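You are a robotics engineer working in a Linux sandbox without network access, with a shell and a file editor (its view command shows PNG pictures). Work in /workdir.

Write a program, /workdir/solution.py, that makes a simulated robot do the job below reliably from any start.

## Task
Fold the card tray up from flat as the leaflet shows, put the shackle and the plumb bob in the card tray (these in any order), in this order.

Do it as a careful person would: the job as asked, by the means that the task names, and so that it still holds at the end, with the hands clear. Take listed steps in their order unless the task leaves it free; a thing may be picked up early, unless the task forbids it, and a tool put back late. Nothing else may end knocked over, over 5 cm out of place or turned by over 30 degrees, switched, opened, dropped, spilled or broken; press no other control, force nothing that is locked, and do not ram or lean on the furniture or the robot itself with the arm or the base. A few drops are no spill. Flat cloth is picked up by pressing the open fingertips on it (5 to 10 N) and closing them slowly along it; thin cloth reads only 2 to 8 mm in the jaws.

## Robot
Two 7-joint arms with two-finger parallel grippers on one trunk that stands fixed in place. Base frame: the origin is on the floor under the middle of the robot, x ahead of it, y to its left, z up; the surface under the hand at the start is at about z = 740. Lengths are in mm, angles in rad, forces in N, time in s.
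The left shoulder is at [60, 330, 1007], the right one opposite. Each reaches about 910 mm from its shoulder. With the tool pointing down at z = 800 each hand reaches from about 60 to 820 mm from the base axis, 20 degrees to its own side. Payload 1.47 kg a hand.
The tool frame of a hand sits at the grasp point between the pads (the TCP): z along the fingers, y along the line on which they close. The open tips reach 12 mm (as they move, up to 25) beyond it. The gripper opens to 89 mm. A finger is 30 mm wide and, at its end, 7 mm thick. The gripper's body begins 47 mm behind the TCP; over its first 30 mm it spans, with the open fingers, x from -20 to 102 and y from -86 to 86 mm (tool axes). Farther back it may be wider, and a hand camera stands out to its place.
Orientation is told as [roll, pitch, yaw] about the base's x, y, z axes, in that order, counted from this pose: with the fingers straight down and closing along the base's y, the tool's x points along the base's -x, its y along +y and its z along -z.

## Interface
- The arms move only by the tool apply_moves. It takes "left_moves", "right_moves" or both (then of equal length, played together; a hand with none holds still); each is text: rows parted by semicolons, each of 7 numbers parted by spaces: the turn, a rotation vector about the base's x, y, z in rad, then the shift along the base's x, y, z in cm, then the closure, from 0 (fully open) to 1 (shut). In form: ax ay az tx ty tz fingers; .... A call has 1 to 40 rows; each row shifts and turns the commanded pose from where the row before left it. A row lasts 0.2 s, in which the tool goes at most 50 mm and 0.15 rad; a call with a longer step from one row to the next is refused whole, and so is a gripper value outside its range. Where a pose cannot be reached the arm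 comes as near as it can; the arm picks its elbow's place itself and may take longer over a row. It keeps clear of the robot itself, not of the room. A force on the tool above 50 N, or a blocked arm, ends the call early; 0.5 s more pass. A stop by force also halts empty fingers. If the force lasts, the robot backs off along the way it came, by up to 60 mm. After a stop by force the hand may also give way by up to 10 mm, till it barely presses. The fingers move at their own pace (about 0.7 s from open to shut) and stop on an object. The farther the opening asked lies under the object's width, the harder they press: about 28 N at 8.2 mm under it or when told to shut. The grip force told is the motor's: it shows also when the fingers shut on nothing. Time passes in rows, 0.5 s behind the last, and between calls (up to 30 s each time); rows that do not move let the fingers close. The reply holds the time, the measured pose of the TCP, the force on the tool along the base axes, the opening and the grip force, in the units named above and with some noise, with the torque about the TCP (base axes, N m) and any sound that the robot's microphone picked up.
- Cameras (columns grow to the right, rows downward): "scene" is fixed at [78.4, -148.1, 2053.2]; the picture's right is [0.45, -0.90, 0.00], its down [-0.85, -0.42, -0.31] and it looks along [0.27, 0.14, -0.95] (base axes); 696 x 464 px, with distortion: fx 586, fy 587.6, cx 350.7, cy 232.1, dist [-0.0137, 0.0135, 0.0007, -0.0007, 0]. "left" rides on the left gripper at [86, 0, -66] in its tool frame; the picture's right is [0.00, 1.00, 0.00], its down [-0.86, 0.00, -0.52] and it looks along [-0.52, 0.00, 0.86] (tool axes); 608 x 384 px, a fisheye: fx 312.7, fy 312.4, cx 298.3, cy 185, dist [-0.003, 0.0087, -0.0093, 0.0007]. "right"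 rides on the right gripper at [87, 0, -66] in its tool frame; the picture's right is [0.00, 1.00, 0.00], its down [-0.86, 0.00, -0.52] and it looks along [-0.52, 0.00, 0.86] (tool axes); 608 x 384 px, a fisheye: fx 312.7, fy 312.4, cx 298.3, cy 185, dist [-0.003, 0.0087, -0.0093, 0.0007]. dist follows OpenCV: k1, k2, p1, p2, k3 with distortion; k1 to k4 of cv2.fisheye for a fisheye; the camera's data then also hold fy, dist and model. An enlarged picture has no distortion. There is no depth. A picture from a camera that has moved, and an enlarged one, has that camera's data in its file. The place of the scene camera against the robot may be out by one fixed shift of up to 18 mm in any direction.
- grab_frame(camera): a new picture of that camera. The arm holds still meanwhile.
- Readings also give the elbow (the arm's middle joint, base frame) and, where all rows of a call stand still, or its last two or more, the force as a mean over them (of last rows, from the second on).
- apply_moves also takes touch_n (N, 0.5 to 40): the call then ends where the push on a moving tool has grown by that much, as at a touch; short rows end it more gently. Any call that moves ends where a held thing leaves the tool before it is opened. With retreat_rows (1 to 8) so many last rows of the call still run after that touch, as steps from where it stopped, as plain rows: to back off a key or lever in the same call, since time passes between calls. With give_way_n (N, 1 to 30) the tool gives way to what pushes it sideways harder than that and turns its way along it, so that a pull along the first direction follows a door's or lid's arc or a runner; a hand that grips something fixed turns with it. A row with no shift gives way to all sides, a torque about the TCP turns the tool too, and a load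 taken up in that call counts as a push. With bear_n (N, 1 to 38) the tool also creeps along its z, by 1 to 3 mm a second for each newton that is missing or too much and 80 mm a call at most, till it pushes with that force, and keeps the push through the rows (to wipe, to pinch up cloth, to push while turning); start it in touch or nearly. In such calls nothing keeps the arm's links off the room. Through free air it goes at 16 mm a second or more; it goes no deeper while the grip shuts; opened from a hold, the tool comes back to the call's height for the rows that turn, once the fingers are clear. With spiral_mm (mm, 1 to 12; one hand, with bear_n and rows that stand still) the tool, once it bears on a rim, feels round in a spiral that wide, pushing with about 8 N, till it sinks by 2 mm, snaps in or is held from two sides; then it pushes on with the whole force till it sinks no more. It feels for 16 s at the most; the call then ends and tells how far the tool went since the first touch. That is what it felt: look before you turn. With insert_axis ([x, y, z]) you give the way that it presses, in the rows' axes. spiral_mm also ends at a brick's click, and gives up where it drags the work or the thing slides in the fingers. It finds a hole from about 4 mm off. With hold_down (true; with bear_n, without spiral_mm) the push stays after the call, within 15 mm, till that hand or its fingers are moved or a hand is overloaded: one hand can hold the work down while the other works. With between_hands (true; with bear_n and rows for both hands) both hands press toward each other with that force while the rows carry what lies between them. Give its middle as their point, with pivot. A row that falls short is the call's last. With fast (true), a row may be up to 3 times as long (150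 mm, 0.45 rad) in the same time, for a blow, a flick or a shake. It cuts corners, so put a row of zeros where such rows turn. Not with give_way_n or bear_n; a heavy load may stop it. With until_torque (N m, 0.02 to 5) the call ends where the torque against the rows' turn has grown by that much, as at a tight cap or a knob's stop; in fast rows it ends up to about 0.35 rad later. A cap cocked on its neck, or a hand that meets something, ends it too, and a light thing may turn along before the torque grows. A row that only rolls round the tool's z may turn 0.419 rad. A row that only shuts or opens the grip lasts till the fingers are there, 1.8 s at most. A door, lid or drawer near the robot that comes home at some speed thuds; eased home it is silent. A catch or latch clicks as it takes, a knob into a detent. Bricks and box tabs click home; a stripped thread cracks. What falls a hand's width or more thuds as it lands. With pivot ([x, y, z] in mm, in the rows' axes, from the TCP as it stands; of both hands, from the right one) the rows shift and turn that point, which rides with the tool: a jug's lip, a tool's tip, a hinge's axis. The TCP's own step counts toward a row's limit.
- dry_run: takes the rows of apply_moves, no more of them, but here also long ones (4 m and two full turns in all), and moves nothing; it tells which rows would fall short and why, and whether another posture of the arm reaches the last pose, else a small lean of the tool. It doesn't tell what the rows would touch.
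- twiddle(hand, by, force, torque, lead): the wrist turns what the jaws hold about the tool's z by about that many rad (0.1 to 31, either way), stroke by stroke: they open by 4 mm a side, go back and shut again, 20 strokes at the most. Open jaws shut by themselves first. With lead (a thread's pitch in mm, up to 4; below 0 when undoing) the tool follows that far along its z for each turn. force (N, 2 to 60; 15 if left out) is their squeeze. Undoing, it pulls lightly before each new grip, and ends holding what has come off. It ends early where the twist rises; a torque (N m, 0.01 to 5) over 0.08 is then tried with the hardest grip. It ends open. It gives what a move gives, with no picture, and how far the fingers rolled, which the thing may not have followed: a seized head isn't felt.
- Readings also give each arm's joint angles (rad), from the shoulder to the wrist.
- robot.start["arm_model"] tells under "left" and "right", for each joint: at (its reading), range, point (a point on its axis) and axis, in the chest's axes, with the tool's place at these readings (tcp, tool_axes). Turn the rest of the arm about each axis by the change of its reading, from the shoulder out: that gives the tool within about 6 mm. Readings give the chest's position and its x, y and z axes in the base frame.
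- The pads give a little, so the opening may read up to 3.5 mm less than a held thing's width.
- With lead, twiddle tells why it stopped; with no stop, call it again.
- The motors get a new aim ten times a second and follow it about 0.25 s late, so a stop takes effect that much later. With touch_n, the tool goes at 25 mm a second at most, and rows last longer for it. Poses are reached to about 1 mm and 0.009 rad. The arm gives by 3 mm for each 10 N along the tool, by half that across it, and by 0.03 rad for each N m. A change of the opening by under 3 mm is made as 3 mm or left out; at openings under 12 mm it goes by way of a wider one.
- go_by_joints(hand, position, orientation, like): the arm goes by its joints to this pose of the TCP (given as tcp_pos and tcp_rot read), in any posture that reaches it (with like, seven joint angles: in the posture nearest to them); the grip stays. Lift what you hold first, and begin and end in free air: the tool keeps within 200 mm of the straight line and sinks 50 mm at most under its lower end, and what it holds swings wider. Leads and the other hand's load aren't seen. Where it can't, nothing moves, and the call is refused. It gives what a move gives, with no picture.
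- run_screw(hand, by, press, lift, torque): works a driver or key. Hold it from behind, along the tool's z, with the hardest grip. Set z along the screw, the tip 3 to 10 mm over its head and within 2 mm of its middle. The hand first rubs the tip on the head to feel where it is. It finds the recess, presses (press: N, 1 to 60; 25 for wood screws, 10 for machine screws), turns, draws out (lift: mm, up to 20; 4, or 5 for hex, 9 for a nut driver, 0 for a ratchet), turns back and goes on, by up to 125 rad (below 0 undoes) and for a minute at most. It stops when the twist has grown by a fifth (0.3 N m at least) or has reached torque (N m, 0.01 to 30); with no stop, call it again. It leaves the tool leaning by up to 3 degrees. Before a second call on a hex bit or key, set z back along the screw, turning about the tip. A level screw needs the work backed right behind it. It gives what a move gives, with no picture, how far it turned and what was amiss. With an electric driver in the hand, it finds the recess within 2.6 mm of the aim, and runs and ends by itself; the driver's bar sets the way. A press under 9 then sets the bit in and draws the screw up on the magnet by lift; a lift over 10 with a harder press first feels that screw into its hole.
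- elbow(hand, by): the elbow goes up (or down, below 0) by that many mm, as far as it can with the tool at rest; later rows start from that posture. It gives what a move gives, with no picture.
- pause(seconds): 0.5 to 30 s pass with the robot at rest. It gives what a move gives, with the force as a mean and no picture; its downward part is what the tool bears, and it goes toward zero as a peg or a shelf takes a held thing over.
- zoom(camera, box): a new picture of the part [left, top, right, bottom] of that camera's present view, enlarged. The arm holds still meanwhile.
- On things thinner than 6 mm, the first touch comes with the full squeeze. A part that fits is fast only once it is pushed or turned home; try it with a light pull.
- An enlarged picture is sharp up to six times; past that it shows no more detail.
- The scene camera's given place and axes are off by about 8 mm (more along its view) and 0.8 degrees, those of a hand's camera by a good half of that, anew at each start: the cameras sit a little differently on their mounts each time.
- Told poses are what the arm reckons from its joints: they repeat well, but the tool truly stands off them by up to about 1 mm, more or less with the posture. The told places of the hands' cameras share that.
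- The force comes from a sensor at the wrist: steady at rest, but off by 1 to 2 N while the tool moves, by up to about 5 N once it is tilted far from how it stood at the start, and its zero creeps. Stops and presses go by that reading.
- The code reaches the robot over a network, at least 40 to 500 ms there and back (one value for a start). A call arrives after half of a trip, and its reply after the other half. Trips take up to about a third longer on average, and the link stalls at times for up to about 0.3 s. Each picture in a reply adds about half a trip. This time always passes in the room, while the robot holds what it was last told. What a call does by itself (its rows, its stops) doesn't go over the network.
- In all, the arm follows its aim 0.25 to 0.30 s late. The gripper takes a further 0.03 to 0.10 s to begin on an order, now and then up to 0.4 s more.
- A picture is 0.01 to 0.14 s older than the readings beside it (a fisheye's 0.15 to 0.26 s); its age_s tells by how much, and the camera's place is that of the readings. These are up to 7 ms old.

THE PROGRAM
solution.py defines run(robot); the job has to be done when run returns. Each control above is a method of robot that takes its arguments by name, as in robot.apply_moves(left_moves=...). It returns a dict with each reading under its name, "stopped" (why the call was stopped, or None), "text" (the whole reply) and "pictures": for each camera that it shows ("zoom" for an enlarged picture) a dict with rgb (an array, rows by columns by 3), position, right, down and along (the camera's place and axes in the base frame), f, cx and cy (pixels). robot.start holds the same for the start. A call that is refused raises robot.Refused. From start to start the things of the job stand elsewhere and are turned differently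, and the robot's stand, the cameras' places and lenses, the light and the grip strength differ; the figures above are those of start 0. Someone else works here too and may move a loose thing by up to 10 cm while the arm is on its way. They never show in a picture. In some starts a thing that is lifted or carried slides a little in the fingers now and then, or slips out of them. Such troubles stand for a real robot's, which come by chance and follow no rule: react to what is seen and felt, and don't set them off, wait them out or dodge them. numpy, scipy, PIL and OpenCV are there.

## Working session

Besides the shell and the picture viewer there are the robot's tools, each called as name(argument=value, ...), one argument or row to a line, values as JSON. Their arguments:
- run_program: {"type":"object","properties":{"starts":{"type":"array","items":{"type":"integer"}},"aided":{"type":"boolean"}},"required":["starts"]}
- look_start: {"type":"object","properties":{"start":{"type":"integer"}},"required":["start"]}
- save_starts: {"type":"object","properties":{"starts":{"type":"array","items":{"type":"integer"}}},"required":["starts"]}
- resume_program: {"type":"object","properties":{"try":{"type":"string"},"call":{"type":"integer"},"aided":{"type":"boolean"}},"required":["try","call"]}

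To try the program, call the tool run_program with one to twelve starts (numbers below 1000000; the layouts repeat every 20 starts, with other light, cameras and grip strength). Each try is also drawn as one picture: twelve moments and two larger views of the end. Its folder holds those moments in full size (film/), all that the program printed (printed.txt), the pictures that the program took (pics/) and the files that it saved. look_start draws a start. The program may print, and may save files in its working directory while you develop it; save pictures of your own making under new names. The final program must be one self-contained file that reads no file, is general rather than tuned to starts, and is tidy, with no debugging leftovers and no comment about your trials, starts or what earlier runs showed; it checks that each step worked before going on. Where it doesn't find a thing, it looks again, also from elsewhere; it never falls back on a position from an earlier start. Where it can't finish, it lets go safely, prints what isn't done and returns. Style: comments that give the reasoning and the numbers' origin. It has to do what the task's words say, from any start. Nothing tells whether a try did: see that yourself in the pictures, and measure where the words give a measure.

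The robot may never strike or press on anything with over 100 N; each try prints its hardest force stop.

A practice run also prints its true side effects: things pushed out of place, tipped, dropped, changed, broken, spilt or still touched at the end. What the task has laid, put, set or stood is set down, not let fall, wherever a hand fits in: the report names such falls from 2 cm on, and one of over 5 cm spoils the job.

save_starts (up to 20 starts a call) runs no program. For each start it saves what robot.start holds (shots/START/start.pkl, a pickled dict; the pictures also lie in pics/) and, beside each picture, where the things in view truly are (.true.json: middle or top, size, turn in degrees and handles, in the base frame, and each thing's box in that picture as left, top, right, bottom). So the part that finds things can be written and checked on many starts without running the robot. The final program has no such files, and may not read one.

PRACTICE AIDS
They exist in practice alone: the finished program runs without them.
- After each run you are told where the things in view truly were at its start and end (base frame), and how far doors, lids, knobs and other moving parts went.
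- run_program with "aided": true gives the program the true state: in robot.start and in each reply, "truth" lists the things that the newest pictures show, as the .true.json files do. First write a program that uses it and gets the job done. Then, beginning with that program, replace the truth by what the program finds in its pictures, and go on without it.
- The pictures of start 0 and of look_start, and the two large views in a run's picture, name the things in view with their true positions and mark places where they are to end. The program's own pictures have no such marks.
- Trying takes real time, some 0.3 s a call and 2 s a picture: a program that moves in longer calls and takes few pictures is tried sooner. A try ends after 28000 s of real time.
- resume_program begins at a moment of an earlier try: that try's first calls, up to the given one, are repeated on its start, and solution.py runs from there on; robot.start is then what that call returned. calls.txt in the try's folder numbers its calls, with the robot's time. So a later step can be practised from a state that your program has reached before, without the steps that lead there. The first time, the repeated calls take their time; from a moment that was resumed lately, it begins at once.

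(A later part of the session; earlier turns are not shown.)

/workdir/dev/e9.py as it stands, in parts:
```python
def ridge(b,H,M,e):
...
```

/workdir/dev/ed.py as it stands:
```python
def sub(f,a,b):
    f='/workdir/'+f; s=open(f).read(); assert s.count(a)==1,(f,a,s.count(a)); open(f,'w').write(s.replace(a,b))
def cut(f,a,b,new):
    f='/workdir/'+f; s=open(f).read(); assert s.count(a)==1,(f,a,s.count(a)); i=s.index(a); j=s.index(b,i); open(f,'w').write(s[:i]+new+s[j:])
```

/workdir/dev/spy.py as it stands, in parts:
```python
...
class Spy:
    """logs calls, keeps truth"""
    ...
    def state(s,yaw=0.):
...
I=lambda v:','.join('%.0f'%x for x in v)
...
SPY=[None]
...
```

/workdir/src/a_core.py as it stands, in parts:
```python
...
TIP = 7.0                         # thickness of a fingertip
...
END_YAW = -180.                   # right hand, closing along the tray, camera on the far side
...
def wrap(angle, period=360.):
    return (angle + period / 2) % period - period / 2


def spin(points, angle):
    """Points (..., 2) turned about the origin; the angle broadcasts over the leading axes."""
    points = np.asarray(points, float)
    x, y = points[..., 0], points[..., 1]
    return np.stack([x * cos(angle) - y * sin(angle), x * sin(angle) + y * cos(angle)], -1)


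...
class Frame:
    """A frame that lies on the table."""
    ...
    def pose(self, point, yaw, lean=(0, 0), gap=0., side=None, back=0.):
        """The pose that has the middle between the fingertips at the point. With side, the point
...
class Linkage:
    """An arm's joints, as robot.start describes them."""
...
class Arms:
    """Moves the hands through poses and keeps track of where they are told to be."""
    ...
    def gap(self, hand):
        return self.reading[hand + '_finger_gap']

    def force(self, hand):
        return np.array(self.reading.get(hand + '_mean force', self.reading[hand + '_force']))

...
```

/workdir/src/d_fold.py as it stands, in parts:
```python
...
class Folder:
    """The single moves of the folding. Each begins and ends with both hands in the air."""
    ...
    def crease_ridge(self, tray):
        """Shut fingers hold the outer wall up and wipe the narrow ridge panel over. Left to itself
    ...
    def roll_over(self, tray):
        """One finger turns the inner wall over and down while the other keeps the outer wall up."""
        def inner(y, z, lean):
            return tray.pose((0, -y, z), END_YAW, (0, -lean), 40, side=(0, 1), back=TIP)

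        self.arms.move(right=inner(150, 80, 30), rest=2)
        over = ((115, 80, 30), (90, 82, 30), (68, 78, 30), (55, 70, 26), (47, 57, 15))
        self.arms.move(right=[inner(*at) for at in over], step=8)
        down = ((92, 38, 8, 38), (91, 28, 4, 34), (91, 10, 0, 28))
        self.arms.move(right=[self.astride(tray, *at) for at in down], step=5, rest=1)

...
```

```bash
cd /workdir; cat dev/lg.py; python dev/lg.py 048_start111 245 266 | cut -c1-260; echo; python dev/lg.py 048_start112 226 285 | cut -c1-260 | tail -42
```

```text
import sys,re
run,a,b=sys.argv[1],int(sys.argv[2]),int(sys.argv[3])
for blk in open('runs/%s/log.txt'%run).read().split('=== ')[1:]:
    n=int(blk.split()[0])
    if not a<=n<=b or 'tcp_pos' not in blk: continue
    g=lambda k:(re.search(k+r': (.*)',blk) or [0,''])[1].replace(', ',' ')
    f=lambda h:'%s %s g%s'%(g(h+'_tcp_pos'),'['+' '.join('%.0f'%float(x) for x in (g(h+'_mean force') or g(h+'_force'))[1:-1].split())+']',g(h+'_finger_gap'))
    print(n,'L',f('left'),'R',f('right'),g('heard'),(re.search(r'stopped.{60}',blk) or [''])[0])
245 L [311.1 239.1 832.1] [1 0 0] g44.0 R [337.5 90.4 933.8] [0 0 -0] g88.8  
246 L [311.2 238.9 773.8] [0 -0 0] g44.0 R [337.6 90.3 933.9] [0 0 -0] g88.8  
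247 L [312.1 238.9 767.9] [-3 -0 11] g45.5 R [337.3 90.2 934.0] [-0 0 -0] g88.8  
248 L [312.5 238.6 767.4] [-9 -4 39] g46.5 R [337.0 90.0 934.1] [0 0 -0] g88.8  
249 L [311.3 238.7 767.7] [-1 6 24] g45.2 R [337.2 90.3 934.0] [0 0 -0] g88.8  
250 L [311.4 238.8 767.6] [-3 -1 30] g45.5 R [337.2 90.2 934.0] [0 0 -0] g88.8  
251 L [311.4 238.9 767.7] [-3 -3 29] g45.5 R [294.9 13.7 870.4] [-0 -0 -0] g0.0  
252 L [311.2 238.9 767.6] [-3 -3 29] g45.5 R [296.8 24.4 799.3] [0 -0 0] g0.0  
253 L [311.2 238.8 767.6] [-3 -1 29] g45.5 R [302.8 105.3 815.4] [-3 -8 12] g0.0  
254 L [311.3 238.8 767.6] [-3 -0 29] g45.5 R [295.7 23.2 833.7] [0 0 -0] g0.0  
255 L [311.3 238.8 767.6] [-3 -1 30] g45.5 R [294.9 6.3 827.5] [0 -0 -0] g40.0  
256 L [311.3 238.9 767.6] [-4 -0 30] g45.5 R [301.7 112.0 815.8] [-2 -3 5] g41.2  
257 L [310.3 240.1 769.4] [-4 2 7] g36.5 R [303.4 111.3 813.4] [-2 -4 9] g26.8  stopped in row 7 (right hand): the force on the tool passed its lim
258 L [312.5 240.0 768.5] [0 1 4] g44.0 R [303.7 111.9 813.2] [-2 -4 11] g26.8  
259 L [312.0 240.4 888.1] [-0 -0 1] g44.0 R [303.4 110.9 885.0] [-0 0 0] g28.5  
260 L [359.9 490.2 969.8] [0 0 0] g0.0 R [303.4 110.9 884.9] [-0 0 -0] g28.5  
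261 L [359.9 490.0 969.8] [0 -0 0] g0.0 R [302.6 111.9 890.0] [-0 0 -0] g88.8  
262 L [359.7 490.0 969.8] [0 -1 0] g0.0 R [257.5 190.1 969.8] [-0 -0 0] g88.8  
263 L [359.8 490.0 969.8] [0 -0 0] g0.0 R [257.4 189.7 969.6] [-0 -0 0] g88.8  
265 L [360.1 489.8 969.8] [0 -0 0] g0.0 R [340.5 90.2 934.3] [-0 1 0] g88.8  
266 L [359.9 490.0 969.8] [0 -0 0] g0.0 R [340.5 90.2 934.3] [-0 0 0] g88.8  

242 L [389.7 249.1 767.8] [-4 1 29] g46.7 R [421.1 99.1 934.3] [-0 0 0] g89.0  
243 L [389.1 249.2 767.6] [-3 0 29] g46.7 R [421.2 99.0 934.3] [-0 0 1] g89.0  
244 L [389.1 249.2 767.6] [-3 0 29] g46.7 R [387.2 17.4 836.1] [-0 0 0] g44.5  
245 L [389.1 249.2 767.6] [-4 0 29] g46.7 R [388.3 17.9 775.8] [0 0 0] g44.5  
246 L [389.5 249.5 768.9] [-2 0 5] g44.5 R [388.6 18.3 767.4] [0 0 0] g44.5  stopped in row 5 (right hand): the force on the tool changed by as 
247 L [390.2 249.3 768.0] [-6 -2 24] g46.1 R [388.4 18.1 767.6] [0 0 0] g44.5  
248 L [389.6 249.0 767.9] [-6 -1 28] g46.7 R [388.3 18.1 767.6] [0 0 0] g44.5  
249 L [388.8 249.1 767.5] [-4 1 27] g47.4 R [388.4 18.2 767.6] [0 0 0] g44.5  
250 L [388.0 249.0 767.5] [-3 0 29] g46.4 R [388.4 18.1 767.6] [0 0 0] g44.5  
251 L [388.0 249.0 767.5] [-3 0 28] g46.4 R [388.2 30.2 767.6] [1 -0 3] g44.5  
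252 L [388.0 249.0 767.5] [-3 1 28] g46.4 R [388.1 31.6 767.3] [1 -4 4] g45.1  
253 L [388.0 249.0 767.5] [-3 1 28] g46.4 R [388.2 31.6 769.9] [2 -4 0] g45.1  
254 L [387.9 249.0 767.5] [-3 1 28] g46.4 R [387.7 32.6 775.0] [0 -7 1] g45.4  
255 L [387.9 249.1 767.5] [-3 1 28] g46.4 R [387.6 36.1 784.7] [0 -9 2] g46.1  
256 L [387.9 249.1 767.5] [-3 1 28] g46.4 R [387.9 41.3 793.6] [-1 -12 6] g46.7  
257 L [387.9 249.1 767.5] [-3 2 28] g46.4 R [387.8 50.1 803.0] [-4 -12 10] g46.7  
258 L [387.9 249.1 767.5] [-4 2 29] g46.4 R [388.0 14.1 773.7] [-0 1 0] g44.5  
259 L [388.0 249.1 767.5] [-3 1 28] g46.4 R [388.0 164.1 829.3] [0 -1 3] g44.5  
260 L [388.0 249.1 767.4] [-3 1 28] g46.4 R [387.1 45.7 885.4] [-0 0 -0] g44.5  
261 L [387.5 248.8 769.0] [0 0 2] g44.5 R [387.3 46.1 885.0] [-0 0 -0] g44.5  stopped in row 3 (left hand): the held thing left the tool; the com
262 L [387.9 249.1 768.8] [-2 -1 6] g44.8 R [387.2 46.0 885.0] [-0 0 -0] g44.5  
263 L [388.1 248.8 889.6] [-1 0 1] g44.2 R [386.5 46.3 900.4] [-0 1 -0] g44.5  
264 L [360.1 500.3 970.4] [-0 1 0] g0.0 R [386.5 46.3 900.4] [-0 0 0] g44.5  
265 L [360.1 500.0 970.2] [-0 1 0] g0.0 R [386.5 46.2 900.4] [-0 0 0] g89.0  
266 L [360.0 500.1 970.2] [-0 0 0] g0.0 R [338.4 199.8 969.8] [-0 1 1] g89.0  
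267 L [360.1 500.1 970.2] [-0 0 0] g0.0 R [338.1 199.5 969.5] [0 0 0] g89.0  
269 L [360.4 499.8 970.2] [-0 0 0] g0.0 R [421.8 99.4 933.7] [0 -0 0] g89.0  
270 L [360.3 499.8 970.2] [-0 0 0] g0.0 R [422.1 99.3 934.0] [-0 0 0] g89.0  
272 L [390.6 248.1 832.3] [0 0 -0] g44.2 R [422.1 99.5 934.0] [-0 -0 1] g89.0  
273 L [390.5 248.3 772.8] [0 0 0] g44.2 R [422.1 99.4 934.0] [-0 -0 0] g89.0  
274 L [391.6 248.6 768.3] [-3 1 11] g45.4 R [421.8 99.3 934.2] [-0 -0 1] g89.0  
275 L [392.1 248.4 767.9] [-7 -1 32] g46.7 R [421.5 99.1 934.0] [-0 -0 1] g89.0  
276 L [391.1 248.5 768.1] [-4 0 27] g46.1 R [421.5 99.2 933.9] [-0 -0 1] g89.0  
277 L [390.5 248.5 768.0] [-3 -0 28] g46.4 R [421.5 99.2 933.9] [-0 -0 1] g89.0  
278 L [390.5 248.5 768.0] [-3 0 28] g46.4 R [390.3 22.5 870.0] [-0 0 0] g0.0  
279 L [390.5 248.5 768.0] [-3 0 28] g46.4 R [389.5 33.6 799.6] [-0 1 -0] g0.0  
280 L [390.4 248.5 768.0] [-3 1 28] g46.1 R [391.2 113.4 815.9] [-4 -8 13] g0.0  
281 L [390.5 248.5 767.9] [-3 0 28] g46.4 R [390.2 32.2 833.3] [-0 1 -0] g0.0  
282 L [390.5 248.5 767.9] [-3 0 28] g46.4 R [390.2 14.1 827.1] [-1 1 -1] g40.0  
283 L [390.5 248.5 767.9] [-3 0 28] g46.4 R [390.1 120.1 813.5] [-1 0 1] g40.0  
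284 L [390.5 248.5 767.9] [-3 0 28] g46.4 R [389.8 123.0 775.4] [-2 2 2] g29.4  
285 L [390.5 248.5 767.9] [-3 0 28] g46.4 R [390.2 122.2 776.4] [-0 3 1] g25.9  
```

```bash
cd /workdir; ls runs/048_start111/ | grep -v pic_ ; ls runs/048_start111/film; awk '/^=== 255 /,/^=== 259 /' runs/048_start111/log.txt | cut -c1-330 | grep -v "chest\|^t:" | head -70; grep -n "^ *25[3-8]" runs/048_start111/calls.txt | cut -c1-200
```

```text
calls.txt
film
film.png
log.txt
moves.txt
notes.txt
pics
printed.txt
solution.py
00_0s.png
01_26s.png
02_65s.png
03_92s.png
04_119s.png
05_173s.png
06_217s.png
07_304s.png
08_380s.png
09_471s.png
10_652s.png
11_689s.png
=== 255 apply_moves
left_tcp_pos: [311.3, 238.8, 767.6]
left_tcp_rot: [0.007, -0.199, -1.642]
left_force: [-3.3, -1.0, 29.5]
left_mean force: [-3.23, -0.95, 29.69]
left_ft_torque: [0.32, 0.21, 0.0]
left_finger_gap: 45.5
left_grip_force: 7.1
left_joint angles: [0.162, -0.202, 0.171, 2.969, 0.635, 0.384, 1.236]
left_elbow: [49.8, 322.9, 1303.9]
right_tcp_pos: [294.9, 6.3, 827.5]
right_tcp_rot: [-0.523, 0.0, 3.069]
right_force: [0.2, 0.1, -0.1]
right_mean force: [0.02, -0.28, -0.27]
right_ft_torque: [0.0, 0.04, 0.0]
right_finger_gap: 40.0
right_grip_force: 0.0
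right_joint angles: [1.107, -0.061, -0.12, 2.667, 1.295, 0.25, -0.169]
right_elbow: [80.9, -302.1, 1303.0]
right joints allow a turn about the tool's z of: [3.142, -2.793]
=== 256 apply_moves
left_tcp_pos: [311.3, 238.9, 767.6]
left_tcp_rot: [0.009, -0.199, -1.642]
left_force: [-3.6, -0.5, 30.2]
left_ft_torque: [0.33, 0.25, -0.02]
left_finger_gap: 45.5
left_grip_force: 6.8
left_joint angles: [0.162, -0.202, 0.171, 2.969, 0.637, 0.382, 1.236]
left_elbow: [49.8, 322.9, 1303.9]
right_tcp_pos: [301.7, 112.0, 815.8]
right_tcp_rot: [-0.26, 0.002, 3.067]
right_force: [-1.5, -2.6, 5.1]
right_ft_torque: [-0.13, 0.03, 0.02]
right_finger_gap: 41.2
right_grip_force: 1.5
right_joint angles: [1.395, 0.251, -0.328, 2.3, 0.48, 0.403, 0.735]
right_elbow: [98.1, -214.2, 1277.8]
right joints allow a turn about the tool's z of: [2.793, -4.887]
=== 257 apply_moves
left_tcp_pos: [310.3, 240.1, 769.4]
left_tcp_rot: [0.002, -0.189, -1.639]
left_force: [-3.8, 1.6, 6.8]
left_ft_torque: [0.15, 0.25, -0.01]
left_finger_gap: 36.5
left_grip_force: 4.6
left_joint angles: [0.147, -0.215, 0.18, 2.971, 0.602, 0.398, 1.269]
left_elbow: [47.1, 323.1, 1303.9]
right_tcp_pos: [303.4, 111.3, 813.4]
right_tcp_rot: [-0.054, -0.002, 3.067]
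right_force: [-1.8, -3.7, 9.0]
right_ft_torque: [-0.13, 0.1, -0.03]
right_finger_gap: 26.8
right_grip_force: 2.3
right_joint angles: [1.468, 0.335, -0.419, 2.138, 0.26, 0.663, 0.948]
right_elbow: [96.0, -191.2, 1267.8]
right joints allow a turn about the tool's z of: [2.618, -4.887]
stops so far: 1, the hardest at 55 N
stopped in row 7 (right hand): the force on the tool passed its limit at 55 N (the readings are from after the stop); the commanded pose is now the measured one
=== 258 apply_moves
left_tcp_pos: [312.5, 240.0, 768.5]
left_tcp_rot: [0.005, -0.193, -1.64]
left_force: [0.3, 0.9, 4.3]
left_mean force: [0.38, 0.69, 4.24]
left_ft_torque: [0.15, 0.12, -0.05]
left_finger_gap: 44.0
left_grip_force: 0.5
left_joint angles: [0.152, -0.204, 0.175, 2.965, 0.618, 0.389, 1.25]
left_elbow: [50.1, 322.1, 1304.0]
right_tcp_pos: [303.7, 111.9, 813.2]
right_tcp_rot: [-0.058, 0.0, 3.065]
253:253 498.7 s apply_moves
254:254 501.8 s apply_moves
255:255 503.1 s apply_moves
256:256 507.0 s apply_moves
257:257 509.0 s apply_moves
258:258 509.9 s apply_moves
```

```bash
cd /workdir; ls -t dev | head -30; cat mkd; cat mk; cat dev/noload.py; cat dev/sheet.py; grep -l "robot.start" dev/*.py | head
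```

```text
v8.py
v7.py
v6.py
p1.py
v2.py
v0.py
spy.py
v5.py
v4.py
ed.py
noload.py
mv.py
v3.py
v1.py
sim.py
t8.py
r.py
t9.py
t7.py
x.py
jl.py
aid.py
lg.py
edges.py
sheet.py
q.py
t6.py
t5.py
e9.py
t4.py
#!/bin/bash
cd /workdir; ./mk src/a_core.py src/b_see.py src/c_plan.py src/d_fold.py src/e_load.py src/f_job.py dev/spy.py dev/edges.py "$@"
#!/bin/bash
cd /workdir; cat "$@" > solution.py; python3 -m py_compile solution.py
Job.fold=lambda s: s.place_tray()
import sys,pickle,numpy as np,cv2
out,cols,scale=sys.argv[1],int(sys.argv[2]),float(sys.argv[3]); ims=[]
for f in sys.argv[4:]:
    im=pickle.load(open(f,'rb'))['pic']['rgb'][:,:,::-1].copy(); im=cv2.resize(im,(int(608*scale),int(384*scale)),interpolation=cv2.INTER_AREA if scale<1 else cv2.INTER_CUBIC)
    cv2.putText(im,f.split('/')[-2][-7:]+f[-8:-4],(4,14),0,.45,(0,0,255),1); ims.append(im)
while len(ims)%cols: ims.append(ims[0]*0)
cv2.imwrite('v/%s.png'%out,np.vstack([np.hstack(ims[i:i+cols]) for i in range(0,len(ims),cols)]))
dev/lib0.py
```

View /workdir/runs/048_start111/film.png

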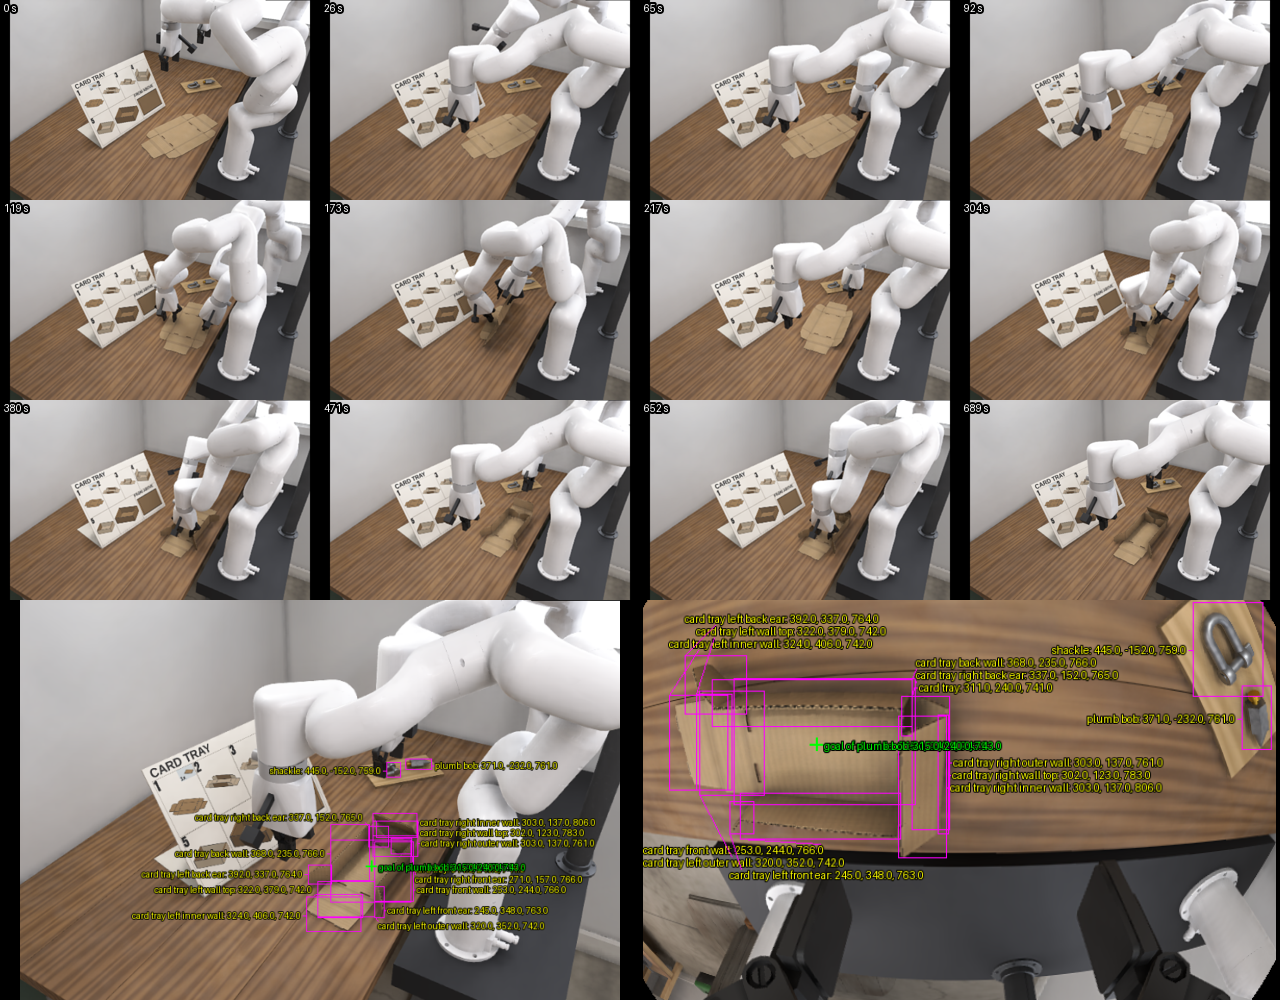

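```bash
cd /workdir; cat > dev/r1.py <<'E'
Linkage.__init__=lambda *a:None
def run(robot):
    S=SPY[0]=Spy(robot); A=Arms(S); F=Folder(A)
    A.aim['right'][3]=wrap(A.aim['right'][3]+180)-180; A.aim['right'][6]=0
    tray=Frame(308,190,-4,740)
    def rep(tag):
        st=S.state(-4); print(tag,'T',st[:3],'W',I(st[3:7]),'F',I(st[9:12]),'f',I(A.force('right')),'g',A.gap('right'),'z',A.reading['right_tcp_pos'],'L',I(A.force('left')))
    mv=A.move
    def move(left=None,right=None,step=40.,rest=0,**o):
        for p in np.atleast_2d(right):
            mv(None,p,step,max(rest,1),**o); rep(I(spin(p[:2]-tray.xy,4))+','+I(p[2:3]-740))
    A.move=move
    rep('start')
    try:
        F.crease_ridge(tray); print('--'); F.roll_over(tray)
    except Failed as e: print(e)
    rep('end')
    S.grab_frame(camera='right'); S.grab_frame(camera='left')
E
./mkd dev/r1.py
```

```text
(no output)
```

resume_program(
  try="048_start111",
  call=250,
  aided=true,
)

```text
start 111: the program ran to its end; ended at 534 s after 28 calls; force stops 0; side effects: card tray is still touched; card tray right inner is still touched; picture: runs/049_start111/film.png
truly, at the start (base frame, mm): card tray middle [330.0, 248.0, 741.0], turned -115.0 degrees; shackle middle [445.0, -152.0, 759.0], turned -43.0 degrees; card tray inside top [333.0, 246.0, 743.0], turned -115.0 degrees; plumb bob middle [371.0, -232.0, 761.0], turned 37.0 degrees; card tray back wall middle [403.0, 213.0, 741.0], turned to -0.0 degrees (shut 90.0, open 0.0); leaflet middle [637.0, 274.0, 873.0], turned -103.0 degrees; card tray left back ear middle [448.0, 313.0, 741.0], turned to 0.0 degrees (shut 90.0, open 0.0); goods board middle [409.0, -192.0, 744.0], turned -43.0 degrees; card tray right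 back ear middle [355.0, 115.0, 741.0], turned to -0.0 degrees (shut 90.0, open 0.0); card tray left outer wall middle [377.0, 349.0, 741.0], turned to 0.0 degrees (shut 90.0, open 0.0); card tray right outer wall middle [282.0, 146.0, 741.0], turned to 0.0 degrees (shut 90.0, open 0.0); card tray left wall top middle [389.0, 374.0, 741.0], turned to -0.0 degrees (shut 90.0, open 0.0); card tray front wall middle [256.0, 282.0, 741.0], turned to -0.0 degrees (shut 90.0, open 0.0); card tray right wall top middle [270.0, 121.0, 741.0], turned to -0.0 degrees (shut 90.0, open 0.0); card tray left inner wall middle [400.0, 399.0, 741.0], turned to -0.0 degrees (shut 90.0, open 0.0); card tray left front ear middle [304.0, 380.0, 741.0], turned to -0.0 degrees (shut 90.0, open 0.0)
truly, at the end (base frame, mm): card tray middle [311.0, 192.0, 741.0], turned -94.0 degrees; card tray inside top [315.0, 192.0, 743.0], turned -94.0 degrees; plumb bob middle [371.0, -232.0, 761.0], turned 37.0 degrees; card tray right inner wall middle [306.0, 119.0, 767.0], turned to 59.9 degrees (shut 90.0, open 0.0); card tray right outer wall middle [304.0, 104.0, 766.0], turned to 88.7 degrees (shut 90.0, open 0.0); card tray right wall top middle [305.0, 107.0, 789.0], turned to 98.3 degrees (shut 90.0, open 0.0); card tray right front ear middle [272.0, 110.0, 765.0], turned to 89.4 degrees (shut 90.0, open 0.0); card tray right back ear middle [337.0, 105.0, 765.0], turned to 89.4 degrees (shut 90.0, open 0.0); card tray left outer wall middle [320.0, 305.0, 742.0], turned to 0.0 degrees (shut 90.0, open 0.0); card tray front wall middle [254.0, 197.0, 766.0], turned to 87.5 degrees (shut 90.0, open 0.0); card tray back wall middle [368.0, 188.0, 766.0], turned to 88.2 degrees (shut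 90.0, open 0.0); card tray left front ear middle [245.0, 301.0, 764.0], turned to -42.7 degrees (shut 90.0, open 0.0); card tray left back ear middle [392.0, 290.0, 764.0], turned to -42.5 degrees (shut 90.0, open 0.0); card tray left wall top middle [322.0, 332.0, 742.0], turned to -0.0 degrees (shut 90.0, open 0.0); card tray left inner wall middle [324.0, 359.0, 742.0], turned to 0.0 degrees (shut 90.0, open 0.0); leaflet middle [637.0, 274.0, 873.0], turned -103.0 degrees
truly, parts that move: card tray back wall turns from 90 (shut) to 0 (open) degrees: -0 at the start, -0 to 159.7 on the way, 88.2 at the end; card tray left back ear turns from 90 (shut) to 0 (open) degrees: 0 at the start, -75.4 to 0.1 on the way, -42.5 at the end; card tray right back ear turns from 90 (shut) to 0 (open) degrees: -0 at the start, -75.4 to 158.9 on the way, 89.4 at the end; card tray left outer wall turns from 90 (shut) to 0 (open) degrees: 0 at the start, 0 to 2.3 on the way, 0 at the end; card tray right outer wall turns from 90 (shut) to 0 (open) degrees: 0 at the start, -0.1 to 91.3 on the way, 88.7 at the end; card tray left wall top turns from 90 (shut) to 0 (open) degrees: -0 at the start, -0 to -0 on the way, -0 at the end; card tray front wall turns from 90 (shut) to 0 (open) degrees: -0 at the start, -0 to 159.8 on the way, 87.5 at the end; card tray right wall top turns from 90 (shut) to 0 (open) degrees: -0 at the start, -0 to 98.3 on the way, 98.3 at the end
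0.  -4.] W 89,88,89,88 F 79,14,27 f 0,-1,2 g 0.0 z [300.0, 74.1, 805.6] L -3,-1,30
-0,-108,72 T [308. 190.  -4.] W 89,88,89,89 F 86,14,27 f -0,-1,-0 g 0.0 z [300.0, 82.2, 811.9] L -3,-1,30
0,-104,77 T [308. 190.  -4.] W 89,88,89,89 F 87,14,27 f 0,-1,0 g 0.0 z [300.9, 85.9, 817.7] L -3,-1,30
0,-100,77 T [308. 190.  -4.] W 89,88,90,90 F 90,17,27 f 0,-2,1 g 0.0 z [300.5, 90.6, 817.9] L -3,-1,30
-0,-95,76 T [308. 190.  -4.] W 89,88,92,92 F 91,28,27 f -1,-6,5 g 0.0 z [300.9, 93.9, 817.9] L -3,-0,29
-0,-92,74 T [308. 190.  -4.] W 89,88,102,102 F 91,38,27 f -2,-8,9 g 0.0 z [300.9, 97.4, 817.9] L -3,-0,29
-0,-88,73 T [308. 190.  -4.] W 89,88,108,108 F 91,54,27 f -2,-8,10 g 0.0 z [301.3, 100.9, 817.3] L -3,-0,29
-0,-86,71 T [308. 190.  -4.] W 89,88,108,108 F 91,73,27 f -2,-8,11 g 0.0 z [301.6, 103.5, 816.0] L -3,-0,29
-0,-85,69 T [308. 190.  -4.] W 89,88,108,108 F 91,79,27 f -3,-7,12 g 0.0 z [301.8, 104.8, 815.6] L -3,0,29
0,-93,80 T [308. 190.  -4.] W 89,88,89,89 F 84,48,27 f -0,-0,1 g 0.0 z [300.6, 97.8, 820.8] L -3,-0,30
-0,-111,78 T [308. 190.  -4.] W 89,88,88,88 F 68,48,27 f -0,-0,1 g 0.0 z [300.0, 80.1, 819.3] L -3,-0,30
0,-151,75 T [308. 190.  -4.] W 89,88,88,88 F 52,41,27 f 0,0,-0 g 0.0 z [296.6, 39.8, 814.7] L -3,-0,30
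0,-168,94 T [308. 190.  -4.] W 89,88,88,88 F 52,41,27 f 0,0,-0 g 0.0 z [295.7, 23.5, 833.5] L -3,-1,30
--
-0,-186,88 T [308. 190.  -4.] W 89,88,88,88 F 52,41,27 f 0,-0,-0 g 40.0 z [294.2, 5.5, 828.1] L -3,-0,30
-0,-151,88 T [308. 190.  -4.] W 89,88,88,88 F 52,41,27 f 0,0,-0 g 40.0 z [296.5, 41.1, 828.2] L -3,-0,30
0,-126,90 T [308. 190.  -4.] W 89,88,88,88 F 58,42,27 f 0,-0,-0 g 40.0 z [298.3, 65.4, 830.0] L -3,-1,30
-0,-104,86 T [308. 190.  -4.] W 89,88,88,88 F 70,47,28 f 0,-0,-0 g 40.0 z [300.1, 87.6, 825.9] L -3,-0,30
-0,-90,80 T [308. 190.  -4.] W 89,88,88,88 F 79,50,29 f -0,-1,3 g 40.0 z [300.9, 101.3, 821.4] L -3,-1,29
0,-79,74 T [308. 190.  -4.] W 89,88,90,90 F 90,53,30 f -1,-1,4 g 40.8 z [302.0, 112.2, 816.3] L -3,-0,30
-0,-77,65 T [311.  193.   -4.1] W 88,88,90,90 F 90,73,41 f -0,0,1 g 37.5 z [301.6, 113.9, 802.2] L -1,1,5
-0,-77,65 T [311.  193.   -4.1] W 88,88,90,90 F 90,73,41 f -0,0,1 g 37.5 z [301.6, 113.9, 802.2] L -1,1,5
-0,-76,54 T [311.  193.   -4.3] W 88,88,89,89 F 89,89,45 f 0,0,2 g 34.0 z [301.8, 115.7, 791.5] L -1,0,4
-0,-77,35 T [311.  192.   -4.3] W 88,88,89,89 F 89,98,60 f 0,1,2 g 28.0 z [301.5, 114.4, 772.7] L -0,-0,5
end T [311.  192.   -4.3] W 88,88,89,89 F 89,98,60 f 0,1,2 g 28.0 z [301.5, 114.4, 772.7] L -0,-0,5
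```

```bash
cd /workdir; cat > /tmp/e.py <<'E'
exec(open('dev/ed.py').read())
sub('src/d_fold.py','''        """One finger turns the inner wall over and down while the other keeps the outer wall up."""
        def inner(y, z, lean):
            return tray.pose((0, -y, z), END_YAW, (0, -lean), 40, side=(0, 1), back=TIP)
''','''        """One finger turns the inner wall over and down while the other keeps the outer wall up.
        That one passes the wall's top 6 mm outside of it, so as not to come down on the ridge."""
        def inner(y, z, lean):
            return tray.pose((0, -y, z), END_YAW, (0, -lean), 48, side=(0, 1), back=TIP)
''')
sub('src/d_fold.py','down = ((92, 38, 8, 38), (91, 28, 4, 34), (91, 10, 0, 28))','down = ((97, 37, 8, 43), (92, 27, 4, 35), (91, 10, 0, 28))')
E
python /tmp/e.py; sed -i 's/tray=Frame(308,190,-4,740)/tray=Frame(308,191.5,-4,740)/; s/F.crease_ridge(tray); print/A.move=mv; F.crease_ridge(tray); A.move=move; rep("ridge"); print/; s/F.roll_over(tray)$/F.roll_over(tray); A.move=mv; F.latch(tray); print(A.clicks)/' dev/r1.py; ./mkd dev/r1.py
```

```text
(no output)
```

resume_program(
  try="048_start111",
  call=250,
  aided=true,
)

```text
start 111: the program ran to its end; ended at 542 s after 31 calls; force stops 0; side effects: card tray is still touched; picture: runs/050_start111/film.png
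truly, at the start (base frame, mm): card tray middle [330.0, 248.0, 741.0], turned -115.0 degrees; shackle middle [445.0, -152.0, 759.0], turned -43.0 degrees; card tray inside top [333.0, 246.0, 743.0], turned -115.0 degrees; plumb bob middle [371.0, -232.0, 761.0], turned 37.0 degrees; card tray back wall middle [403.0, 213.0, 741.0], turned to -0.0 degrees (shut 90.0, open 0.0); leaflet middle [637.0, 274.0, 873.0], turned -103.0 degrees; card tray left back ear middle [448.0, 313.0, 741.0], turned to 0.0 degrees (shut 90.0, open 0.0); goods board middle [409.0, -192.0, 744.0], turned -43.0 degrees; card tray right back ear middle [355.0, 115.0, 741.0], turned to -0.0 degrees (shut 90.0, open 0.0); card tray left outer wall middle [377.0, 349.0, 741.0], turned to 0.0 degrees (shut 90.0, open 0.0); card tray right outer wall middle [282.0, 146.0, 741.0], turned to 0.0 degrees (shut 90.0, open 0.0); card tray left wall top middle [389.0, 374.0, 741.0], turned to -0.0 degrees (shut 90.0, open 0.0); card tray front wall middle [256.0, 282.0, 741.0], turned to -0.0 degrees (shut 90.0, open 0.0); card tray right wall top middle [270.0, 121.0, 741.0], turned to -0.0 degrees (shut 90.0, open 0.0); card tray left inner wall middle [400.0, 399.0, 741.0], turned to -0.0 degrees (shut 90.0, open 0.0); card tray left front ear middle [304.0, 380.0, 741.0], turned to -0.0 degrees (shut 90.0, open 0.0)
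truly, at the end (base frame, mm): card tray middle [309.0, 189.0, 741.0], turned -94.0 degrees; card tray inside top [313.0, 188.0, 743.0], turned -94.0 degrees; plumb bob middle [371.0, -232.0, 761.0], turned 37.0 degrees; card tray right wall top middle [303.0, 104.0, 790.0], turned to 80.0 degrees (shut 90.0, open 0.0); card tray left outer wall middle [317.0, 301.0, 742.0], turned to 1.0 degrees (shut 90.0, open 0.0); card tray right inner wall middle [303.0, 107.0, 767.0], turned to 99.0 degrees (shut 90.0, open 0.0); card tray right outer wall middle [303.0, 100.0, 766.0], turned to 89.5 degrees (shut 90.0, open 0.0); card tray front wall middle [252.0, 193.0, 766.0], turned to 88.1 degrees (shut 90.0, open 0.0); card tray back wall middle [366.0, 185.0, 766.0], turned to 88.6 degrees (shut 90.0, open 0.0); card tray right front ear middle [270.0, 106.0, 765.0], turned to 89.5 degrees (shut 90.0, open 0.0); card tray right back ear middle [335.0, 101.0, 765.0], turned to 89.5 degrees (shut 90.0, open 0.0); card tray left front ear middle [243.0, 297.0, 764.0], turned to -42.7 degrees (shut 90.0, open 0.0); card tray left back ear middle [390.0, 286.0, 764.0], turned to -42.5 degrees (shut 90.0, open 0.0); card tray left wall top middle [319.0, 328.0, 742.0], turned to -0.0 degrees (shut 90.0, open 0.0); card tray left inner wall middle [321.0, 355.0, 743.0], turned to 0.0 degrees (shut 90.0, open 0.0); leaflet middle [637.0, 274.0, 873.0], turned -103.0 degrees
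truly, parts that move: card tray back wall turns from 90 (shut) to 0 (open) degrees: -0 at the start, -0 to 89 on the way, 88.6 at the end; card tray left back ear turns from 90 (shut) to 0 (open) degrees: 0 at the start, -42.5 to 0 on the way, -42.5 at the end; card tray right back ear turns from 90 (shut) to 0 (open) degrees: -0 at the start, -0 to 108.9 on the way, 89.5 at the end; card tray left outer wall turns from 90 (shut) to 0 (open) degrees: 0 at the start, 0 to 4 on the way, 1 at the end; card tray right outer wall turns from 90 (shut) to 0 (open) degrees: 0 at the start, 0 to 91.3 on the way, 89.5 at the end; card tray left wall top turns from 90 (shut) to 0 (open) degrees: -0 at the start, -0 to -0 on the way, -0 at the end; card tray front wall turns from 90 (shut) to 0 (open) degrees: -0 at the start, -0 to 88.3 on the way, 88.1 at the end; card tray right wall top turns from 90 (shut) to 0 (open) degrees: -0 at the start, -0 to 99 on the way, 80 at the end
start T [308. 190.  -4.] W 89,88,88,88 F 46,14,27 f 0,0,-0 g 88.8 z [337.3, 90.4, 934.3] L -3,-1,30
ridge T [308. 190.  -4.] W 89,88,88,88 F 51,42,27 f 0,0,-0 g 0.0 z [295.2, 24.6, 833.0] L -3,-0,30
--
-0,-189,85 T [308. 190.  -4.] W 89,88,88,88 F 51,42,27 f -0,-0,-0 g 48.5 z [293.8, 4.2, 824.9] L -3,-1,30
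0,-154,85 T [308. 190.  -4.] W 89,88,88,88 F 51,42,27 f 0,0,-0 g 48.5 z [296.1, 39.0, 824.8] L -3,-0,30
0,-129,87 T [308. 190.  -4.] W 89,88,88,88 F 58,43,27 f 0,0,-0 g 48.5 z [298.1, 64.0, 826.6] L -3,-1,30
-0,-107,83 T [308. 190.  -4.] W 89,88,88,88 F 69,49,28 f -0,-0,0 g 48.5 z [299.6, 85.8, 822.4] L -3,-1,30
0,-93,77 T [308. 190.  -4.] W 89,88,88,88 F 75,54,32 f -0,-0,0 g 48.5 z [300.0, 98.6, 817.3] L -3,-1,30
0,-83,72 T [308. 190.  -4.] W 89,88,88,88 F 79,63,36 f -0,-0,0 g 48.5 z [301.5, 109.0, 810.9] L -3,-1,30
0,-79,64 T [308. 190.  -4.] W 89,88,89,89 F 83,72,41 f 0,0,1 g 43.5 z [301.7, 113.3, 803.7] L -3,-1,30
-0,-76,53 T [308. 190.  -4.] W 89,88,90,90 F 90,83,45 f 0,0,2 g 35.5 z [302.2, 115.3, 793.4] L -3,-1,29
-0,-77,35 T [309.  190.   -4.1] W 89,88,90,90 F 90,99,52 f -1,-3,5 g 28.8 z [303.6, 114.8, 777.6] L -1,1,5
-0,-77,35 T [309.  190.   -4.1] W 89,88,90,90 F 90,99,52 f -1,-3,5 g 28.8 z [303.6, 114.8, 777.6] L -1,1,5
2
end T [309. 189.  -4.] W 89,88,90,90 F 90,80,99 f -0,0,0 g 33.5 z [302.1, 103.4, 839.7] L 1,-1,2
```

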